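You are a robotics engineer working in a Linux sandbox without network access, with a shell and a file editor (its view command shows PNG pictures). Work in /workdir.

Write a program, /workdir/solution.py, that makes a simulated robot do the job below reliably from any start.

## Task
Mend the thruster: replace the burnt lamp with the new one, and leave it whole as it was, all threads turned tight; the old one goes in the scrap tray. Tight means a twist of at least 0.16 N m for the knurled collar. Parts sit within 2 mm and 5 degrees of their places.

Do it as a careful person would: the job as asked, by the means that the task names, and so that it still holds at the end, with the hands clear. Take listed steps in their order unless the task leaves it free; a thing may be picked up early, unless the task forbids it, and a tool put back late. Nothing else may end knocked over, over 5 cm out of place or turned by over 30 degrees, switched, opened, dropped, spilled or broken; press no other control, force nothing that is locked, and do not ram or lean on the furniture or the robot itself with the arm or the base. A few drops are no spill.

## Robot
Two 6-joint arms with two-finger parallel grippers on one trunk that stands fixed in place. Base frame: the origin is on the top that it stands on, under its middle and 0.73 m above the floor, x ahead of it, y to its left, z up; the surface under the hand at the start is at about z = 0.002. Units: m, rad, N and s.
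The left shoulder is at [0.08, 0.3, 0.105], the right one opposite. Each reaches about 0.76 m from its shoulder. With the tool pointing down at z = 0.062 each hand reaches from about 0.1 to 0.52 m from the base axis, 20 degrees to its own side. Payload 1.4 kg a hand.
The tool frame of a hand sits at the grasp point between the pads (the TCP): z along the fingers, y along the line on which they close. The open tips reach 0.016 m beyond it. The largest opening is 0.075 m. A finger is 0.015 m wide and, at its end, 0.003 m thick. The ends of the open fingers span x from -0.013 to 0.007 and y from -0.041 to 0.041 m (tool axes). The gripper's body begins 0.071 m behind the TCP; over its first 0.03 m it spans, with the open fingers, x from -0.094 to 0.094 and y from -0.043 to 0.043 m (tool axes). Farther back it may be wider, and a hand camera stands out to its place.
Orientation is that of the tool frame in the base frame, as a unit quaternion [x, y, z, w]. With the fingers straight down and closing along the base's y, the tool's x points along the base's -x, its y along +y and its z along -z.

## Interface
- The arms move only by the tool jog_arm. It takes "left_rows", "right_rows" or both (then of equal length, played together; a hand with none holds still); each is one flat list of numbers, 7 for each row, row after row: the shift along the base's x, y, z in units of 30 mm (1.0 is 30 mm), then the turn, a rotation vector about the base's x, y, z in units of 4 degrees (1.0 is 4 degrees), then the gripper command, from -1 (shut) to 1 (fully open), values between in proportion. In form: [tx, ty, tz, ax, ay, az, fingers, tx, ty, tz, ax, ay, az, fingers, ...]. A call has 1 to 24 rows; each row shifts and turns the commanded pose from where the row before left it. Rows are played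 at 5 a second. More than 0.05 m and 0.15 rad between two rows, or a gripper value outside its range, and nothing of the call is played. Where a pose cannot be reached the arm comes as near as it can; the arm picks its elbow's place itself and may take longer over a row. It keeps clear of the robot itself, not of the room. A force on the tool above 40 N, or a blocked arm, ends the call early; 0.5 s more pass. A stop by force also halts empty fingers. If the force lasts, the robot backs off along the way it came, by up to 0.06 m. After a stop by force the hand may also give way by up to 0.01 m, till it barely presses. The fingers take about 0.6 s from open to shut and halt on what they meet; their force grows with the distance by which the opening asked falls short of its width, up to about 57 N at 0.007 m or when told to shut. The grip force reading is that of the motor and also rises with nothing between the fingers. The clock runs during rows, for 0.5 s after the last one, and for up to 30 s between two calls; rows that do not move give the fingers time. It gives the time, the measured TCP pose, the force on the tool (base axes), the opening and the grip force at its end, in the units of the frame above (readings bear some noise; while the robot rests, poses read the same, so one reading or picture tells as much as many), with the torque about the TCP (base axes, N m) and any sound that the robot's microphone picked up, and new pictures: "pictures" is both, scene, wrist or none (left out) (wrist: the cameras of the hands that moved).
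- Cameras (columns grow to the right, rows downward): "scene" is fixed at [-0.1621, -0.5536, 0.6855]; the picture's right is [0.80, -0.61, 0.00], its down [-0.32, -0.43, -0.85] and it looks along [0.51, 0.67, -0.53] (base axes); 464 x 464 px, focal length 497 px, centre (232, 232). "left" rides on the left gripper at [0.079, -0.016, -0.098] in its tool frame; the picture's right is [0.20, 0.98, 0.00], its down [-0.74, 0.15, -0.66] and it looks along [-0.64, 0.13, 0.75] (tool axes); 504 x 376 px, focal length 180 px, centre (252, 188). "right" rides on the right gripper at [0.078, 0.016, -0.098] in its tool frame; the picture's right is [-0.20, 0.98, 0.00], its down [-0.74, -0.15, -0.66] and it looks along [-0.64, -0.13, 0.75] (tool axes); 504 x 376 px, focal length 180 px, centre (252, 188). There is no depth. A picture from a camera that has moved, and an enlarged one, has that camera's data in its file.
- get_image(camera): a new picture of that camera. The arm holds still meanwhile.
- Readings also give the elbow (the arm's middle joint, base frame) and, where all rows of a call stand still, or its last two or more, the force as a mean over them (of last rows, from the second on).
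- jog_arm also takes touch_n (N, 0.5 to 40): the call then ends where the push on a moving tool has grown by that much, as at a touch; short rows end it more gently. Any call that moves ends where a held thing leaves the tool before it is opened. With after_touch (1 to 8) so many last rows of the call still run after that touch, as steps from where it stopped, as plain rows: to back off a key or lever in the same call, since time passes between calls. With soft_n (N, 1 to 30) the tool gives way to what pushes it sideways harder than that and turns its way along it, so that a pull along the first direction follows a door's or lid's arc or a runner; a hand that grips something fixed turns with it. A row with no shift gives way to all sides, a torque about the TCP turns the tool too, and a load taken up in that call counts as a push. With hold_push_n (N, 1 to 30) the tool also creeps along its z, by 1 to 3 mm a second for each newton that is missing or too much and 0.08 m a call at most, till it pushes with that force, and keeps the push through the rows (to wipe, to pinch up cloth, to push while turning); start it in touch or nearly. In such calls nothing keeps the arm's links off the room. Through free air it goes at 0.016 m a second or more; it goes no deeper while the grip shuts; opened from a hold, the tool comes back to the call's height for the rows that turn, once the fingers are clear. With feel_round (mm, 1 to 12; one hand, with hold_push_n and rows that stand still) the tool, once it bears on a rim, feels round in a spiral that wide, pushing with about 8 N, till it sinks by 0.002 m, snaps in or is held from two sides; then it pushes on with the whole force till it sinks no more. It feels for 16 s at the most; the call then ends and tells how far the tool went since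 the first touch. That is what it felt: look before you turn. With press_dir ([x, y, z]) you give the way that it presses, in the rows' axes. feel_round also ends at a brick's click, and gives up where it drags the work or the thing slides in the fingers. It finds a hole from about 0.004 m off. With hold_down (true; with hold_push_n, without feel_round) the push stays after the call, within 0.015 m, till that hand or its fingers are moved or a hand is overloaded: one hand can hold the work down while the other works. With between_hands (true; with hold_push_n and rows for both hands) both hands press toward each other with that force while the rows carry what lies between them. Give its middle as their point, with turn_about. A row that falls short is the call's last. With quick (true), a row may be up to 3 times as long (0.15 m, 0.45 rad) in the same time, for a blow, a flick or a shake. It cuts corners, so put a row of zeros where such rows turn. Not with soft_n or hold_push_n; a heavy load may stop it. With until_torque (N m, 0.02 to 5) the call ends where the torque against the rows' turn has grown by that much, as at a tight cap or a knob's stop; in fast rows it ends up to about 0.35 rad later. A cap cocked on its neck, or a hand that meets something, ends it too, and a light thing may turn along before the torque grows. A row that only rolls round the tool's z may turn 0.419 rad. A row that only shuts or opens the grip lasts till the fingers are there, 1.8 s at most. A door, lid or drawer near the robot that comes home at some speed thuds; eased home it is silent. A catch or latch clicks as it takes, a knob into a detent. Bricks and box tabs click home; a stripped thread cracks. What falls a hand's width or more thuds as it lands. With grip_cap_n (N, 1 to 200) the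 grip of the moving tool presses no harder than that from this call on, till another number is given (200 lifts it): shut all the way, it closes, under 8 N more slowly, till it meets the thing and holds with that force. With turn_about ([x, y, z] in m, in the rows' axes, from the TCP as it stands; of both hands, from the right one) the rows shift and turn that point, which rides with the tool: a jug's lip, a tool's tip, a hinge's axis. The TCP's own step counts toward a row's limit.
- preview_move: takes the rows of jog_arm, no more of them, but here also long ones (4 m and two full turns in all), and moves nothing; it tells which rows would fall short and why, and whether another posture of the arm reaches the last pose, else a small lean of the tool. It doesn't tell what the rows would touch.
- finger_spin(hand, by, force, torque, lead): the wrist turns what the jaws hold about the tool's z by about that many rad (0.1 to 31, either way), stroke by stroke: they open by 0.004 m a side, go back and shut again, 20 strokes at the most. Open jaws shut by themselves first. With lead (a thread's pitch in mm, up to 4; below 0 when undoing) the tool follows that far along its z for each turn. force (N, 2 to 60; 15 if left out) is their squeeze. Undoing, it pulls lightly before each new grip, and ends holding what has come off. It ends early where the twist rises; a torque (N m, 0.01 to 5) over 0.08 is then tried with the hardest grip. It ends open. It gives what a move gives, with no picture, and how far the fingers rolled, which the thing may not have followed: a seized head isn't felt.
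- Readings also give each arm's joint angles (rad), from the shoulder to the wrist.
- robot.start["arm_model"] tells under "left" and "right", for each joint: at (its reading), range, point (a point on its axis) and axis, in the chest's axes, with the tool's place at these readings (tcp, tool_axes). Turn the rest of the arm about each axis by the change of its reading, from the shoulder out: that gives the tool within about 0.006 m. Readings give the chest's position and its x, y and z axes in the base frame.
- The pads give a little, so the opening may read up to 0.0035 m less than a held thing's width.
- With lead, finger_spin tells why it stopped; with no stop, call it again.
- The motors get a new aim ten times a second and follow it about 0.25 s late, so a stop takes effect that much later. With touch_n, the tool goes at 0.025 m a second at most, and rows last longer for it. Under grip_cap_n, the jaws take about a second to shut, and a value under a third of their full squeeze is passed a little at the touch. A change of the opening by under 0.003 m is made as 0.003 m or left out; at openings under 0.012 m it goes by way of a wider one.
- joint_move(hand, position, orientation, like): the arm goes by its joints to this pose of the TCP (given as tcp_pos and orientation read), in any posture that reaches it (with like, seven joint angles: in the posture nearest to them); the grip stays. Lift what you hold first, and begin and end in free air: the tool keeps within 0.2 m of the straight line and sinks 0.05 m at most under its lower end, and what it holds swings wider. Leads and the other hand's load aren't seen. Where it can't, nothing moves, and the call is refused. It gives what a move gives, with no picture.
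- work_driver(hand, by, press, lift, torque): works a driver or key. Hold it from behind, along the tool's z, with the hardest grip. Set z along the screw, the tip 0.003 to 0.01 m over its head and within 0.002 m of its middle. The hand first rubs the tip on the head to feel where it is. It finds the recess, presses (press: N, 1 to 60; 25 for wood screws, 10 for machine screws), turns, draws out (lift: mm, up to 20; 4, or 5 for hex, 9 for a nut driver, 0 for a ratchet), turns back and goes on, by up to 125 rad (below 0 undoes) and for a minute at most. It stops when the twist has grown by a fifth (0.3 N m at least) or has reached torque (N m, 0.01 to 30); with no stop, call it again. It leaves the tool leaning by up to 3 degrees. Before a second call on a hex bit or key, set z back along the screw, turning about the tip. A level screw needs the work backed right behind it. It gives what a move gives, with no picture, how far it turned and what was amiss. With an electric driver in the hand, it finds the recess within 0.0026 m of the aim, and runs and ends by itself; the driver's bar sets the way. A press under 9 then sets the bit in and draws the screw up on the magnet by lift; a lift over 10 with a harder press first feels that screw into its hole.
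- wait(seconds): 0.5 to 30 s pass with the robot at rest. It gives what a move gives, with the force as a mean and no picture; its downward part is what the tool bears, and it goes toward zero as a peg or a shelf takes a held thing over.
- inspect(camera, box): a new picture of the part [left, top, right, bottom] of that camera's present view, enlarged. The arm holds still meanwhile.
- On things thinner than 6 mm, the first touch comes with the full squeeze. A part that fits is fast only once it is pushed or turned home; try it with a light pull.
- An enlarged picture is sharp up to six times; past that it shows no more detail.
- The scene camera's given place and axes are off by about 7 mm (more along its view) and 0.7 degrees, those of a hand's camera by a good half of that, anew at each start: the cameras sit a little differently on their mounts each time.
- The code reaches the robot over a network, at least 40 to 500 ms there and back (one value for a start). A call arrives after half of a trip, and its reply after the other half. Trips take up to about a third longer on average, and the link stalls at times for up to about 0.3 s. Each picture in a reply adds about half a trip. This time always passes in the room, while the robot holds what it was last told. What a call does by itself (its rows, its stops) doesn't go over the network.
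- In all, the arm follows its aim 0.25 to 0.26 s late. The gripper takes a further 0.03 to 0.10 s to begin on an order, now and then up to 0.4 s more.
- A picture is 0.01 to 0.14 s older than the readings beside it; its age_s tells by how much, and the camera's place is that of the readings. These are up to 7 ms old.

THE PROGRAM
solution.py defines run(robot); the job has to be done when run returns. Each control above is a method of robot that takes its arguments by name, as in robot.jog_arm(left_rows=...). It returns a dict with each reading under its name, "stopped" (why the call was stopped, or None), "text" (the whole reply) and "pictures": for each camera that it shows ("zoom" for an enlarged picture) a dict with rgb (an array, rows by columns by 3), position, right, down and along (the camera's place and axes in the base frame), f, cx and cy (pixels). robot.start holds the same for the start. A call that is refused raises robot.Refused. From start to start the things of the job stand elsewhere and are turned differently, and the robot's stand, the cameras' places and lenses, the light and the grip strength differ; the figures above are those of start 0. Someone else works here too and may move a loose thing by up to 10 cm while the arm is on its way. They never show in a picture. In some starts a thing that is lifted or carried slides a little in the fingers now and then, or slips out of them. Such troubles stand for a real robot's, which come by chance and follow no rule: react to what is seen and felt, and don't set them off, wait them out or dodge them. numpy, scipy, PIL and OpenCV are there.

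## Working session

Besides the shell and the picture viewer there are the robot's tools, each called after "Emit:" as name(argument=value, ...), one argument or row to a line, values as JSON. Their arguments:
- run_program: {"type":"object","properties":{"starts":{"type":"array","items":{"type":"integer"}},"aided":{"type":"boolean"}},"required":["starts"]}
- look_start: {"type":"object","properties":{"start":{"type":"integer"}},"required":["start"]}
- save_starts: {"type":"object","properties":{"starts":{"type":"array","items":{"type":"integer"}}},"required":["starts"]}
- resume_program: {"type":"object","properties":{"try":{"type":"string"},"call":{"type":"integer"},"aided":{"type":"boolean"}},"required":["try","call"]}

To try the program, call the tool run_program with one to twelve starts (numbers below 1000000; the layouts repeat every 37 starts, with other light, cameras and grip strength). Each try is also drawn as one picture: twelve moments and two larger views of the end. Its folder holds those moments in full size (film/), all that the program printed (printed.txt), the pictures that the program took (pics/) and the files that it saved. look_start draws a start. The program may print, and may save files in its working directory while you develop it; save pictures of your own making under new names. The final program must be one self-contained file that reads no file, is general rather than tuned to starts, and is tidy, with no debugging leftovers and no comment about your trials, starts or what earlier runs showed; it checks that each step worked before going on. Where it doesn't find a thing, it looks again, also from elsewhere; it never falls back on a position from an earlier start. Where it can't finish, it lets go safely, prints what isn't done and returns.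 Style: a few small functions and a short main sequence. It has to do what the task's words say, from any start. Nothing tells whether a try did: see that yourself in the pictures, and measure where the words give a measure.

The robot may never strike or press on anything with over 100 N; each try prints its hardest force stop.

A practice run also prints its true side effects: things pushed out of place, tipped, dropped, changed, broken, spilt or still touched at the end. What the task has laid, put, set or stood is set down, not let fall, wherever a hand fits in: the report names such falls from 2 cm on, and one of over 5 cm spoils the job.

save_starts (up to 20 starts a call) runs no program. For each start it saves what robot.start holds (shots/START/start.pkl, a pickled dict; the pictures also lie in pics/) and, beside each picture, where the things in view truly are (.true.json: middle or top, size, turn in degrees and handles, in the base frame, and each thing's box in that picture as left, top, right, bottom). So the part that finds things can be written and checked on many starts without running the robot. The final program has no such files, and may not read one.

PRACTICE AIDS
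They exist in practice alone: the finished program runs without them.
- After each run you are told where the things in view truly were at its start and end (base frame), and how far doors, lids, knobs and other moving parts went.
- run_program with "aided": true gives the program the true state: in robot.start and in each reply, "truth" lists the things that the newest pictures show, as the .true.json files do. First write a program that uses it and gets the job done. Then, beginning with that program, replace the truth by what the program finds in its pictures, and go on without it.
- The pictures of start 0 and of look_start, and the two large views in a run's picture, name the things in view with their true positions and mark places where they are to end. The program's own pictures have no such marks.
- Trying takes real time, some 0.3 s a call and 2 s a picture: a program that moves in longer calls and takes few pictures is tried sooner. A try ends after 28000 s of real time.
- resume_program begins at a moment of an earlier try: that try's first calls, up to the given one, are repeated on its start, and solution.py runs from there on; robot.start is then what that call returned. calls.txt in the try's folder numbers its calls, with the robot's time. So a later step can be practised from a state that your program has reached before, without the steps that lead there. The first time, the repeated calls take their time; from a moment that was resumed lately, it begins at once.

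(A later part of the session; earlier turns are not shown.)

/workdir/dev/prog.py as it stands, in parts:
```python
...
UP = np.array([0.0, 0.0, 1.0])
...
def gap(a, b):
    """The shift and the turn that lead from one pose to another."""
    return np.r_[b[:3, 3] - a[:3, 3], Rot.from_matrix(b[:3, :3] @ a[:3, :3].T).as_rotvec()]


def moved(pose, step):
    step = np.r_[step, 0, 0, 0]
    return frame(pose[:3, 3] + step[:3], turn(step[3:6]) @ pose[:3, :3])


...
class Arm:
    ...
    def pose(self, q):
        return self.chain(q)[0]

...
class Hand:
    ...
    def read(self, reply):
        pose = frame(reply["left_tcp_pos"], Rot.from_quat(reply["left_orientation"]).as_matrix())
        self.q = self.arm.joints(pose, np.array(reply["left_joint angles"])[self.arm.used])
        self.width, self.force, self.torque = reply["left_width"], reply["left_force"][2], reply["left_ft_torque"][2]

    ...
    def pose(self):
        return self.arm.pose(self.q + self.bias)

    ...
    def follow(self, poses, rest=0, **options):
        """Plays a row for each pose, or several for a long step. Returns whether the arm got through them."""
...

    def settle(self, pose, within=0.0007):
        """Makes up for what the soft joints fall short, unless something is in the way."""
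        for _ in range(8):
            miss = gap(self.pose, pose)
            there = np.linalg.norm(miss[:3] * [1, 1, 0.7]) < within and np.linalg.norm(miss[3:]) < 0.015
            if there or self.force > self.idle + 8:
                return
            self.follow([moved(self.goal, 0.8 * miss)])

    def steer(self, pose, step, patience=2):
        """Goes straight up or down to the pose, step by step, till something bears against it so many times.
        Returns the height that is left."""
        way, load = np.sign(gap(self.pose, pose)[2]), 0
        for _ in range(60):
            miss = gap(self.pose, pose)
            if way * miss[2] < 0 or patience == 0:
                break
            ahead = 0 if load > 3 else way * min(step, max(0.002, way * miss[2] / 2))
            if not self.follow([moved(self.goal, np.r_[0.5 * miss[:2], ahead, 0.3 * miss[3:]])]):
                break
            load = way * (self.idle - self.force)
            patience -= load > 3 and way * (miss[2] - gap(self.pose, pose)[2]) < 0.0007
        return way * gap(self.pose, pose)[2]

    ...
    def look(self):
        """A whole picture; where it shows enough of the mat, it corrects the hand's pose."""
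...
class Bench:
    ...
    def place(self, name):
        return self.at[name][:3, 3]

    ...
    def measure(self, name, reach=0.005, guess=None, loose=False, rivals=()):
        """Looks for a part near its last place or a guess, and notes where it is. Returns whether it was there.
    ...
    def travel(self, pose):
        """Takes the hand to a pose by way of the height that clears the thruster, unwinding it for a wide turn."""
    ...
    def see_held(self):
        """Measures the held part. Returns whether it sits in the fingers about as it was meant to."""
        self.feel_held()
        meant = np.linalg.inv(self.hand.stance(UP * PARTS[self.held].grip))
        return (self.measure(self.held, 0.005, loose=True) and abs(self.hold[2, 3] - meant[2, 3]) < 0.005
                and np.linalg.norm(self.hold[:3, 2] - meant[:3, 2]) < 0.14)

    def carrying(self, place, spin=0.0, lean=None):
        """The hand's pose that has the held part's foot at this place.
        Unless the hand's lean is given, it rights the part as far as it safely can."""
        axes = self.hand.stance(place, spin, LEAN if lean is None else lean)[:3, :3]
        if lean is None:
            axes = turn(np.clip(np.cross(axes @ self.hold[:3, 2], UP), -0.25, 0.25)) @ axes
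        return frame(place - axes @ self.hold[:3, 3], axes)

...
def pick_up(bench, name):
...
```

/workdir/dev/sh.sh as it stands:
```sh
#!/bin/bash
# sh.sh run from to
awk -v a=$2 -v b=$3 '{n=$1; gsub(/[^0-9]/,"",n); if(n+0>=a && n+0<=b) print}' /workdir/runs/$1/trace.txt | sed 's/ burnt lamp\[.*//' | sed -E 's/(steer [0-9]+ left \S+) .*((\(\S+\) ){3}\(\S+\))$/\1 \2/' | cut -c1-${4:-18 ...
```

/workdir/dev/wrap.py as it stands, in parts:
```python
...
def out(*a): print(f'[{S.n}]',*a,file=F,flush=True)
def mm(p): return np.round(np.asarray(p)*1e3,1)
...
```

View /workdir/dev/m.png

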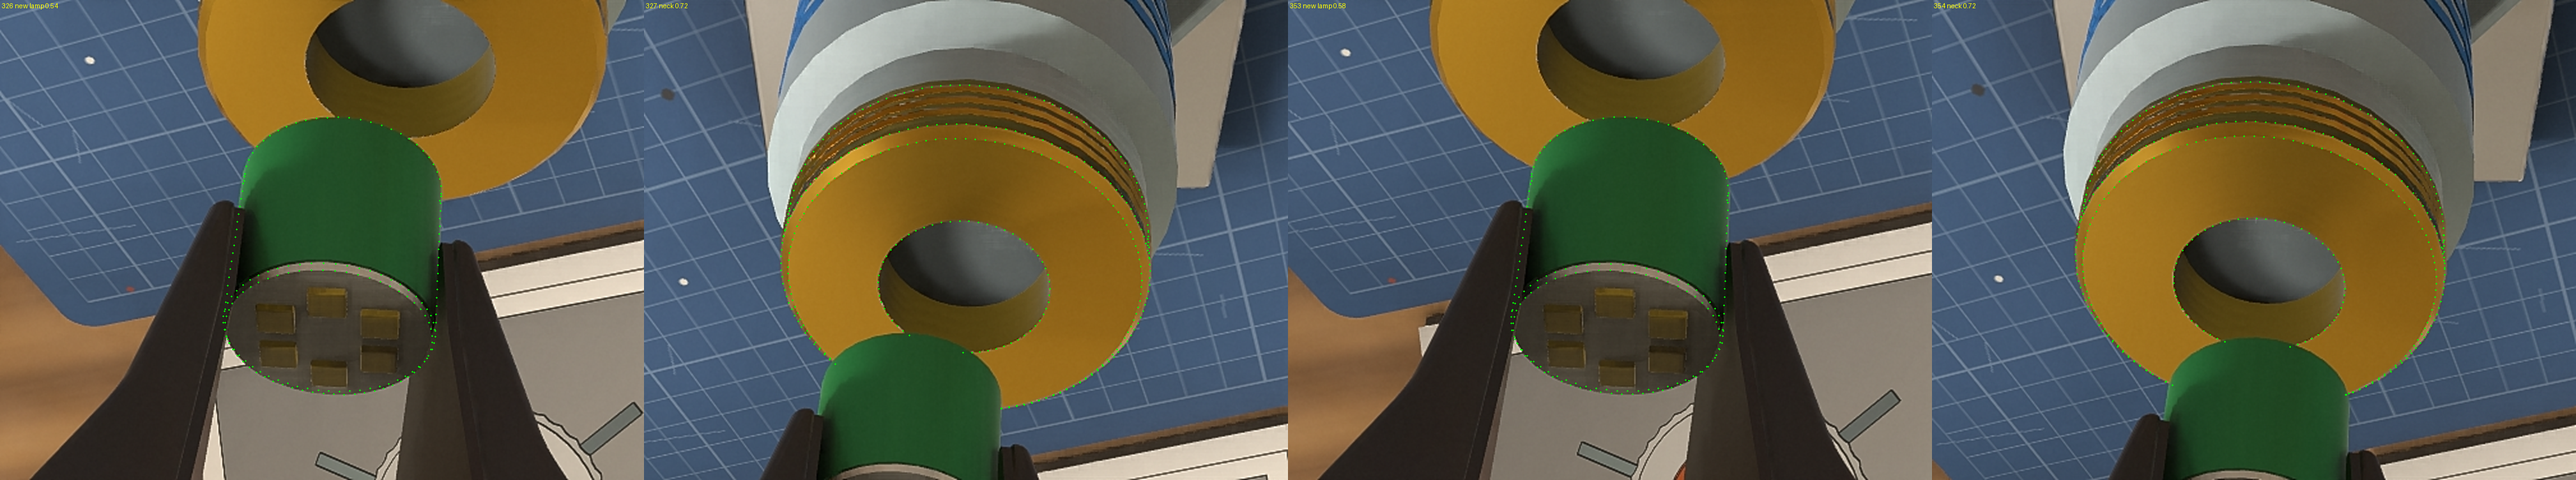

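```bash
cd /workdir; cat > solution.py <<'EOF'
import sys; sys.path.insert(0,'/workdir/dev')
import wrap, prog as P, numpy as np
from prog import UP
def exp(b):
    h=b.hand; P.pick_up(b,'new lamp')
    over=lambda z,a=0: b.carrying(b.place('neck')+a+UP*z)
    def both(tag):
        h.look(); b.see_held(); n=b.place('neck').copy(); b.measure('neck',0.005); wrap.out(tag,'lamp-neck',wrap.mm(b.place('new lamp')-b.place('neck')),'neck moved',wrap.mm(b.place('neck')-n))
    b.travel(over(.02)); both('HOVER')
    for k in range(4):
        if k==0: h.settle(over(.02),.0012)
        left=h.steer(over(-.0103),.003,patience=5); both('STUCK')
        if left<.004: break
        h.steer(over(.003),.002); both('LOW')
def run(robot): wrap.run(robot,resume=('032_start26',5),then=exp)
EOF
```

```text
(no output)
```

Emit:
resume_program(
  try="032_start26",
  call=291,
  aided=true,
)

```text
start 26: the program ran to its end; ended at 444 s after 81 calls; force stops 0; side effects: ep body is still touched; ep lamp is still touched; picture: runs/033_start26/film.png
truly, at the start (base frame, m): thruster body middle [0.385, 0.1, 0.058], turned -20.0 degrees; lamp middle [0.254, 0.066, 0.012], turned 139.0 degrees; thruster dome middle [0.385, 0.1, 0.132], turned -20.0 degrees; knurled collar middle [0.385, 0.1, 0.114], turned -20.0 degrees; scrap top [0.3, 0.283, 0.006], turned -90.0 degrees; landing leg middle [0.441, -0.263, 0.044], turned 180.0 degrees; landing leg middle [0.441, -0.219, 0.044], turned -180.0 degrees; white fuel tank middle [0.34, -0.262, 0.024], turned -90.0 degrees; scrap tray middle [0.3, 0.283, 0.013], turned -90.0 degrees; landing leg middle [0.441, -0.175, 0.044], turned -180.0 degrees; orange fuel tank middle [0.34, -0.202, 0.024], turned -90.0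 degrees; moon base middle [0.37, -0.412, 0.037], turned -90.0 degrees; landing leg middle [0.441, -0.131, 0.044], turned -180.0 degrees; white fuel tank middle [0.28, -0.137, 0.024], turned -90.0 degrees; leaflet middle [0.639, 0.177, 0.133], turned -89.0 degrees; leaflet middle [0.644, -0.442, 0.133], turned -90.0 degrees
truly, at the end (base frame, m): thruster body middle [0.385, 0.1, 0.058], turned -20.0 degrees; lamp middle [0.385, 0.1, 0.117], turned 158.0 degrees; vane cage middle [0.459, 0.294, 0.013], turned 13.0 degrees; thruster dome middle [0.269, 0.173, 0.02], turned -19.0 degrees; knurled collar middle [0.408, 0.213, 0.01], turned 55.0 degrees; burnt lamp middle [0.303, 0.284, 0.016], turned 6.0 degrees; scrap top [0.3, 0.283, 0.006], turned -90.0 degrees; landing leg middle [0.441, -0.263, 0.044], turned 180.0 degrees; landing leg middle [0.441, -0.219, 0.044], turned -180.0 degrees; white fuel tank middle [0.34, -0.262, 0.024], turned -90.0 degrees; landing leg middle [0.441, -0.175, 0.044], turned -180.0 degrees; orange fuel tank middle [0.34, -0.202, 0.024], turned -90.0 degrees; moon base middle [0.37, -0.412, 0.037], turned -90.0 degrees; landing leg middle [0.441, -0.131, 0.044], turned -180.0 degrees; white fuel tank middle [0.28, -0.137, 0.024], turned -90.0 degrees; scrap tray middle [0.3, 0.283, 0.013], turned -90.0 degrees
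```

```bash
cd /workdir; cat runs/033_start26/trace.txt | sed 's/ burnt lamp\[.*//' | tail -32 | cut -c1-330
```

```text
[291]    spin 0 at [254.2  62.9   2. ] ease 25.0
[296]    look True [ 2.2  4.8 -1.2] [ 0.8 -0.2 -0.2] bias [-0.3  0.8 -0.6  1.5  0.6  2.1]
[297]    fit new lamp [254.1  63.3   2.6] d[-0.1  0.4  0.6] tilt0@-117 sc0.71 
[300]    fit new lamp [254.1  63.1   2.5] d[-0.  -0.2 -0.1] tilt0@48 sc0.64 
[303]    fit new lamp [254.2  63.2   2.8] d[0.2 0.  0.3] tilt0@-163 sc0.65 
[307]   shut_on new lamp w0.0191 T0.01 lamp[0.253, 0.066, 0.012]y140t0
[317]    steer 10 left -0.8 (-1.2,1.3,-32.9|-1) (-0.7,0.2,-27.1|-1) (0.4,-0.1,-22.7|-0) (-0.8,0.3,-17.4|-2) (0.6,0.1,-12.1|-1) (-0.0,-0.7,-7.7|-1) (-0.4,-0.8,-3.3|-1) (0.2,-0.4,-2.3|0) (0.3,-0.5,-1.0|-1) (-0.3,-0.1,0.8|-1)
[318]    fit new lamp [253.8  62.9  38.3] d[-0.1 -0.2 -0.3] tilt0@-38 sc0.59 hold[ 0.6  0.6 25.6][-14.8  -0.3]
[322]    look True [-1.1 -4.5  0.8] [-0.2  0.2 -0.2] bias [-0.1  1.3 -1.6  2.   0.5  2.5]
[323]    fit new lamp [385.5  90.9 132.4] d[ 0.1 -0.   0. ] tilt1@-13 sc0.60 hold[ 0.5  0.7 25.7][-14.7  -0.4]
[324]    fit neck [385.7  97.5 114. ] d[ 0.2 -0.3  0. ]  sc0.72 
[324] HOVER lamp-neck [-0.2 -6.5 18.4] neck moved [ 0.2 -0.3  0. ]
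[341]    steer 15 left 10.7 (0.1,0.3,18.3|-0) (-0.4,0.1,15.4|0) (-0.5,0.0,11.5|1) (-0.6,0.0,11.4|2) (-0.1,0.5,11.2|5) (-0.3,0.2,11.2|2) (-0.2,0.1,10.9|3) (-0.3,0.1,10.9|3) (0.0,0.5,10.9|6) (-0.3,0.2,10.7|2) (-0.4,0.1,10.7|6) (-0.7,-0.2,10.7|6)
[343]    fit new lamp [384.   98.2 114.7] d[-0.4  0.2  0.3] tilt0@124 sc0.59 hold[ 0.9  0.6 25.3][-15.   -0.4]
[344]    fit neck [385.7  97.4 114. ] d[ 0. -0.  0.]  sc0.63 
[344] STUCK lamp-neck [-1.7  0.8  0.7] neck moved [ 0. -0.  0.]
[353]    steer 9 left -0.2 (-1.2,0.5,-2.1|4) (-0.9,0.7,-2.0|2) (-0.9,0.4,-2.0|3) (0.2,0.3,-2.1|-1) (2.0,0.1,-4.1|-0) (1.9,0.0,-4.1|-1) (2.1,0.6,-1.8|0) (0.4,-0.3,-0.3|-0) (0.1,0.0,0.2|-0)
[355]    fit new lamp [385.  98. 116.] d[ 0.1 -0.  -0.1] tilt1@-43 sc0.59 hold[ 0.9  0.6 25.4][-15.1  -0.4]
[356]    fit neck [385.7  97.6 114. ] d[-0.1  0.1  0. ]  sc0.62 
[356] LOW lamp-neck [-0.6  0.4  2. ] neck moved [-0.1  0.1  0. ]
[369]    steer 13 left 3.5 (0.3,-0.7,9.6|0) (0.6,-0.5,7.7|-0) (0.4,-0.8,7.8|0) (1.1,-0.2,4.4|-0) (0.9,-0.5,3.9|2) (0.9,-0.2,3.6|4) (0.6,-0.5,3.6|3) (0.7,-0.1,3.7|-0) (0.6,-0.5,3.5|5) (0.4,-0.6,3.4|2) (0.4,-0.6,3.7|6) (0.8,-0.1,3.5|4)
[371]    fit new lamp [387.2  96.8 107. ] d[ 1.5 -0.5 -0.5] tilt3@162 sc0.61 hold[-0.5  1.  26.3][-13.2  -1. ]
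[372]    fit neck [385.8  97.5 114. ] d[ 0.1 -0.1  0. ]  sc0.59 
[372] STUCK lamp-neck [ 1.4 -0.6 -7. ] neck moved [ 0.1 -0.1  0. ]
[372] END real 38s elbow 0.3019 corner [[ 162. -106.]
 [ 586.  428.]] thruster body[0.385, 0.1, 0.058]y-20t0 lamp[0.385, 0.1, 0.117]y158t1 vane cage[0.459, 0.294, 0.013]y13t0 thruster dome[0.269, 0.173, 0.02]y-19t0 knurled collar[0.408, 0.213, 0.01]y55t0 scrap tray[0.3, 0.283, 0.013]y-90t0
```

```bash
cd /workdir; python3 - <<'EOF'
p='dev/prog.py'; s=open(p).read()
def rep(a,b):
    global s
    assert s.count(a)==1,(s.count(a),a); s=s.replace(a,b)
rep('''        way, load = np.sign(gap(self.pose, pose)[2]), 0
''','''        way = np.sign(gap(self.pose, pose)[2])
        load = way * (self.idle - self.force)
''')
open(p,'w').write(s)
EOF
cat > dev/exp_ins.py <<'EOF'
import wrap, prog as P, numpy as np
from prog import UP
def exp(b):
    h=b.hand; P.pick_up(b,'new lamp'); r=np.random.default_rng(1); rest=-.0103
    over=lambda z,a=0: b.carrying(b.place('neck')+a+UP*z)
    def look(tag):
        p=h.pose; h.look(); wrap.out('  L',tag,wrap.mm(h.pose[:3,3]-p[:3,3]),'off',wrap.mm((h.pose@b.hold)[:3,3]-b.place('neck')))
    for k in range(12):
        v='AB'[k%2]
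        b.travel(over(.05,np.r_[r.normal(size=2)*.03,0])); b.travel(over(.02,np.r_[r.normal(size=2)*.003,0])); h.look(); b.see_held(); b.measure('neck',0.008)
        h.settle(over(.02),.0012); n0=wrap.S.n; res=[]
        if v=='B': h.steer(over(.004),.003); look('near')
        for j in range(3):
            left=h.steer(over(rest),.003,patience=5); res.append(float(wrap.mm(left)))
            if left<.004: break
            look('stuck')
        wrap.out('RESULT',v,res,wrap.S.n-n0,wrap.mm(b.hold[:3,3]))
        h.steer(over(.02),.005)
EOF
cat > solution.py <<'EOF'
import sys; sys.path.insert(0,'/workdir/dev')
import wrap, exp_ins
def run(robot): wrap.run(robot,resume=('032_start26',5),then=exp_ins.exp)
EOF
```

```text
(no output)
```

Emit:
resume_program(
  try="032_start26",
  call=291,
)

```text
start 26: the program ran to its end; ended at 825 s after 527 calls; force stops 0; side effects: ep lamp is still touched; picture: runs/034_start26/film.png
truly, at the start (base frame, m): thruster body middle [0.385, 0.1, 0.058], turned -20.0 degrees; lamp middle [0.254, 0.066, 0.012], turned 139.0 degrees; thruster dome middle [0.385, 0.1, 0.132], turned -20.0 degrees; knurled collar middle [0.385, 0.1, 0.114], turned -20.0 degrees; scrap top [0.3, 0.283, 0.006], turned -90.0 degrees; landing leg middle [0.441, -0.263, 0.044], turned 180.0 degrees; landing leg middle [0.441, -0.219, 0.044], turned -180.0 degrees; white fuel tank middle [0.34, -0.262, 0.024], turned -90.0 degrees; scrap tray middle [0.3, 0.283, 0.013], turned -90.0 degrees; landing leg middle [0.441, -0.175, 0.044], turned -180.0 degrees; orange fuel tank middle [0.34, -0.202, 0.024], turned -90.0 degrees; moon base middle [0.37, -0.412, 0.037], turned -90.0 degrees; landing leg middle [0.441, -0.131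, 0.044], turned -180.0 degrees; white fuel tank middle [0.28, -0.137, 0.024], turned -90.0 degrees; leaflet middle [0.639, 0.177, 0.133], turned -89.0 degrees; leaflet middle [0.644, -0.442, 0.133], turned -90.0 degrees
truly, at the end (base frame, m): thruster body middle [0.385, 0.1, 0.058], turned -20.0 degrees; lamp middle [0.385, 0.102, 0.144], turned 159.0 degrees; vane cage middle [0.459, 0.294, 0.013], turned 13.0 degrees; thruster dome middle [0.269, 0.173, 0.02], turned -19.0 degrees; knurled collar middle [0.408, 0.213, 0.01], turned 55.0 degrees; burnt lamp middle [0.303, 0.284, 0.016], turned 6.0 degrees; scrap top [0.3, 0.283, 0.006], turned -90.0 degrees; landing leg middle [0.441, -0.263, 0.044], turned 180.0 degrees; landing leg middle [0.441, -0.219, 0.044], turned -180.0 degrees; white fuel tank middle [0.34, -0.262, 0.024], turned -90.0 degrees; landing leg middle [0.441, -0.175, 0.044], turned -180.0 degrees; orange fuel tank middle [0.34, -0.202, 0.024], turned -90.0 degrees; moon base middle [0.37, -0.412, 0.037], turned -90.0 degrees; landing leg middle [0.441, -0.131, 0.044], turned -180.0 degrees; white fuel tank middle [0.28, -0.137, 0.024], turned -90.0 degrees; scrap tray middle [0.3, 0.283, 0.013], turned -90.0 degrees
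```

```bash
cd /workdir; grep -E " L |RESULT" runs/034_start26/trace.txt | cut -c1-150; dev/sh.sh 034_start26 320 440 260| grep steer
```

```text
[348] RESULT A [3.0] 17 [ 1.2  0.5 26.6]
[375]   L near [-0.8  0.3 -0.3] off [-1.2  0.1  1.9]
[389] RESULT B [2.3] 22 [ 1.3  0.5 26.6]
[422]   L stuck [-1.4 -0.6  0.1] off [-1.3 -0.2  0.5]
[429]   L stuck [-0.8 -0.  -0. ] off [-1.1 -0.2  0.4]
[437] RESULT A [10.6, 10.7, 3.3] 30 [ 1.3  0.5 26.6]
[464]   L near [ 0.1  2.2 -0.7] off [-0.2  1.4  1.8]
[473]   L stuck [-0.5  1.   0.3] off [-0.3  1.3  0.4]
[480]   L stuck [-0.6  0.4 -0.2] off [-0.1  1.1  0.3]
[487] RESULT B [10.3, 10.8, 3.3] 31 [ 1.3  0.5 26.6]
[523] RESULT A [2.3] 20 [ 1.4  0.5 26.5]
[550]   L near [-0.8  0.5 -0.8] off [-0.5  1.   1.6]
[564] RESULT B [1.9] 22 [ 1.4  0.5 26.6]
[602] RESULT A [2.7] 17 [ 1.5  0.5 26.5]
[625]   L near [-1.4  0.  -0.8] off [-1.3  0.5  1.1]
[638] RESULT B [2.5] 21 [ 1.5  0.5 26.6]
[674]   L stuck [-0.5  1.7  0.1] off [0.1 1.6 0.5]
[680]   L stuck [ 0.   1.2 -0.3] off [0.2 1.5 0.4]
[687]   L stuck [-0.3  0.5 -0.3] off [0.2 1.2 0.3]
[687] RESULT A [10.5, 11.0, 10.9] 29 [ 1.6  0.5 26.5]
[713]   L near [-0.6  1.5 -0.4] off [-1.7  1.6  2.7]
[726] RESULT B [1.9] 20 [ 1.5  0.5 26.6]
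[761]   L stuck [-1.1  0.6  0.2] off [-1.1  1.   0.4]
[770] RESULT A [10.5, 2.7] 25 [ 1.5  0.6 26.6]
[794]   L near [-1.5 -0.7 -0.6] off [-1.6 -1.5  1.7]
[808] RESULT B [1.9] 22 [ 1.6  0.5 26.5]
[348]    steer 17 left 3.0 (1.8,0.0,5.1|-0) (1.3,-0.6,2.8|3) (1.4,-0.3,2.9|4) (1.2,-0.4,3.0|4)
[356]    steer 8 left -0.0 (-1.4,0.8,-9.9|0) (-0.6,1.0,-6.2|-2) (0.5,-0.5,-0.9|-2) (-0.1,0.5,0.0|-1)
[374]    steer 7 left -1.8 (-0.1,-0.4,4.8|0) (-0.6,0.1,1.5|0) (-1.3,-0.5,0.6|0) (-0.3,-0.2,-1.8|1)
[389]    steer 14 left 2.3 (0.5,-0.6,2.5|1) (0.6,-0.7,2.4|4) (0.7,-0.3,2.3|3) (0.5,-0.7,2.3|6)
[399]    steer 10 left -0.5 (-1.6,1.6,-7.8|-1) (-0.7,1.4,-2.7|2) (-0.9,0.7,-2.6|-1) (0.5,0.9,0.5|-0)
[421]    steer 14 left 10.6 (-0.4,-0.3,10.9|5) (-0.6,-0.3,10.8|2) (-0.3,0.0,10.7|6) (0.0,0.5,10.6|3)
[428]    steer 6 left 10.7 (-0.4,0.1,11.0|5) (-0.4,0.1,10.9|5) (-0.2,-0.1,10.7|4) (-0.2,-0.1,10.7|3)
[437]    steer 8 left 3.3 (1.0,-0.8,4.4|1) (1.3,-0.6,3.3|5) (1.0,-0.8,3.0|3) (1.3,-0.3,3.3|5)
```

```bash
cd /workdir; python3 - <<'EOF'
p='dev/prog.py'; s=open(p).read()
def rep(a,b):
    global s
    assert s.count(a)==1,(s.count(a),a); s=s.replace(a,b)
a=s.index("    def settle(self"); b=s.index("    def steer(self")
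s=s[:a]+'''    def settle(self, pose, within=0.0007, watch=False):
        """Makes up for what the soft joints fall short, unless something is in the way.
        The joints' play doesn't show in their readings, so for a close fit the camera has to watch."""
        for _ in range(10):
            if watch:
                self.look()
            miss = gap(self.pose, pose)
            there = np.hypot(*miss[:2]) < within and abs(miss[2]) < 0.001 and np.linalg.norm(miss[3:]) < 0.015
            if there or self.force > self.idle + 8:
                return
            self.follow([moved(self.goal, 0.8 * miss)])

'''+s[b:]
open(p,'w').write(s)
EOF
cat > dev/exp_ins.py <<'EOF'
import wrap, prog as P, numpy as np
from prog import UP
def exp(b,N=10):
    h=b.hand; P.pick_up(b,'new lamp'); r=np.random.default_rng(1); rest=-.0103
    over=lambda z,a=0: b.carrying(b.place('neck')+a+UP*z)
    offs=[]; look0=h.look
    def look():
        v=look0(); offs.append(wrap.mm((h.pose@b.hold)[:3,3]-b.place('neck'))); return v
    h.look=look
    for k in range(N):
        b.travel(over(.05,np.r_[r.normal(size=2)*.03,0])); b.travel(over(.02,np.r_[r.normal(size=2)*.003,0])); h.look(); b.see_held(); b.measure('neck',0.008)
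        n0=wrap.S.n; offs.clear()
        h.steer(over(.005),.003); h.settle(over(.003),.0005,True)
        wrap.S.trace=None; left=h.steer(over(rest),.003,patience=5)
        if left>.004: h.look()
        wrap.out('RESULT',wrap.mm(left),wrap.S.n-n0,*offs)
        h.steer(over(.02),.005)
EOF
```

```text
(no output)
```

Emit:
resume_program(
  try="032_start26",
  call=291,
)

```text
start 26: the program ran to its end; ended at 779 s after 491 calls; force stops 0; side effects: ep lamp is still touched; picture: runs/035_start26/film.png
truly, at the start (base frame, m): thruster body middle [0.385, 0.1, 0.058], turned -20.0 degrees; lamp middle [0.254, 0.066, 0.012], turned 139.0 degrees; thruster dome middle [0.385, 0.1, 0.132], turned -20.0 degrees; knurled collar middle [0.385, 0.1, 0.114], turned -20.0 degrees; scrap top [0.3, 0.283, 0.006], turned -90.0 degrees; landing leg middle [0.441, -0.263, 0.044], turned 180.0 degrees; landing leg middle [0.441, -0.219, 0.044], turned -180.0 degrees; white fuel tank middle [0.34, -0.262, 0.024], turned -90.0 degrees; scrap tray middle [0.3, 0.283, 0.013], turned -90.0 degrees; landing leg middle [0.441, -0.175, 0.044], turned -180.0 degrees; orange fuel tank middle [0.34, -0.202, 0.024], turned -90.0 degrees; moon base middle [0.37, -0.412, 0.037], turned -90.0 degrees; landing leg middle [0.441, -0.131, 0.044], turned -180.0 degrees; white fuel tank middle [0.28, -0.137, 0.024], turned -90.0 degrees; leaflet middle [0.639, 0.177, 0.133], turned -89.0 degrees; leaflet middle [0.644, -0.442, 0.133], turned -90.0 degrees
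truly, at the end (base frame, m): thruster body middle [0.385, 0.1, 0.058], turned -20.0 degrees; lamp middle [0.383, 0.1, 0.143], turned 159.0 degrees; vane cage middle [0.459, 0.294, 0.013], turned 13.0 degrees; thruster dome middle [0.269, 0.173, 0.02], turned -19.0 degrees; knurled collar middle [0.408, 0.213, 0.01], turned 55.0 degrees; burnt lamp middle [0.303, 0.284, 0.016], turned 6.0 degrees; scrap top [0.3, 0.283, 0.006], turned -90.0 degrees; landing leg middle [0.441, -0.263, 0.044], turned 180.0 degrees; landing leg middle [0.441, -0.219, 0.044], turned -180.0 degrees; white fuel tank middle [0.34, -0.262, 0.024], turned -90.0 degrees; landing leg middle [0.441, -0.175, 0.044], turned -180.0 degrees; orange fuel tank middle [0.34, -0.202, 0.024], turned -90.0 degrees; moon base middle [0.37, -0.412, 0.037], turned -90.0 degrees; landing leg middle [0.441, -0.131, 0.044], turned -180.0 degrees; white fuel tank middle [0.28, -0.137, 0.024], turned -90.0 degrees; scrap tray middle [0.3, 0.283, 0.013], turned -90.0 degrees
```

```bash
cd /workdir; grep RESULT runs/035_start26/trace.txt; ls runs | tail -5; wc -l dev/prog.py; cat solution.py
```

```text
[356] RESULT 1.7 26 [-1.5 -0.6  2.1] [-1.1  0.4  1.5] [-0.1 -0.4  3.3]
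[409] RESULT 1.8 35 [-1.1  0.7  1.8] [-1.1  0.6  1.8] [0.5 0.5 3.1] [ 0.6 -0.7  3.4] [ 0.6 -0.8  2.8] [-1.2  0.2  1.3] [-0.3 -0.3  2.7]
[439] RESULT 10.6 16 [-0.4 -0.4  3.8] [-1.1 -0.   0.4]
[493] RESULT 1.6 37 [-1.   2.1  3.6] [0.7 1.3 3.7] [0.5 1.1 3.7] [0.4 0.9 4.4] [-0.2 -0.4  4.5] [ 0.9 -1.3  2.9] [ 0.9 -1.3  2.9] [-0.1 -0.7  1.8] [-0.6  0.   2.2]
[537] RESULT 1.6 30 [-1.1  2.   3.5] [0.6 1.4 3.9] [0.4 1.5 4.1] [-0.4  0.1  4.2] [ 0.6 -0.5  2.2] [-0.  -0.3  2.2]
[580] RESULT 1.7 29 [-1.   1.1  3.8] [-0.6  0.9  3.9] [1.1 0.6 3.9] [1.  0.6 3.9] [0.4 1.  3.5] [-0.1  0.1  3.5]
[622] RESULT 1.7 24 [-1.1  0.8  4. ] [-0.7  0.6  4. ] [ 0.2 -0.   4. ]
[670] RESULT 1.7 32 [-1.2  1.3  3.1] [0.2 0.5 3.5] [0.2 0.5 3.4] [-0.4 -0.4  4. ] [-0.4 -0.4  4. ] [-0.5 -0.4  1.6] [0.2 0.3 2.2]
[716] RESULT 1.7 26 [-0.7  1.1  3.7] [-0.1  0.7  3.8] [-0.1  0.7  3.8] [0.4 0.3 3.7]
[773] RESULT 2.0 38 [-1.   1.2  2.5] [-0.4  2.   2.5] [1.6 0.7 2.7] [1.2 0.6 3.2] [ 0.3 -1.   3.1] [-0.9 -0.2  2.9] [-1.  -0.2  2.9] [-0.5 -0.6  3.8] [0.5 0.  3.9]
032_start7
032_start9
033_start26
034_start26
035_start26
1079 dev/prog.py
import sys; sys.path.insert(0,'/workdir/dev')
import wrap, exp_ins
def run(robot): wrap.run(robot,resume=('032_start26',5),then=exp_ins.exp)
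```

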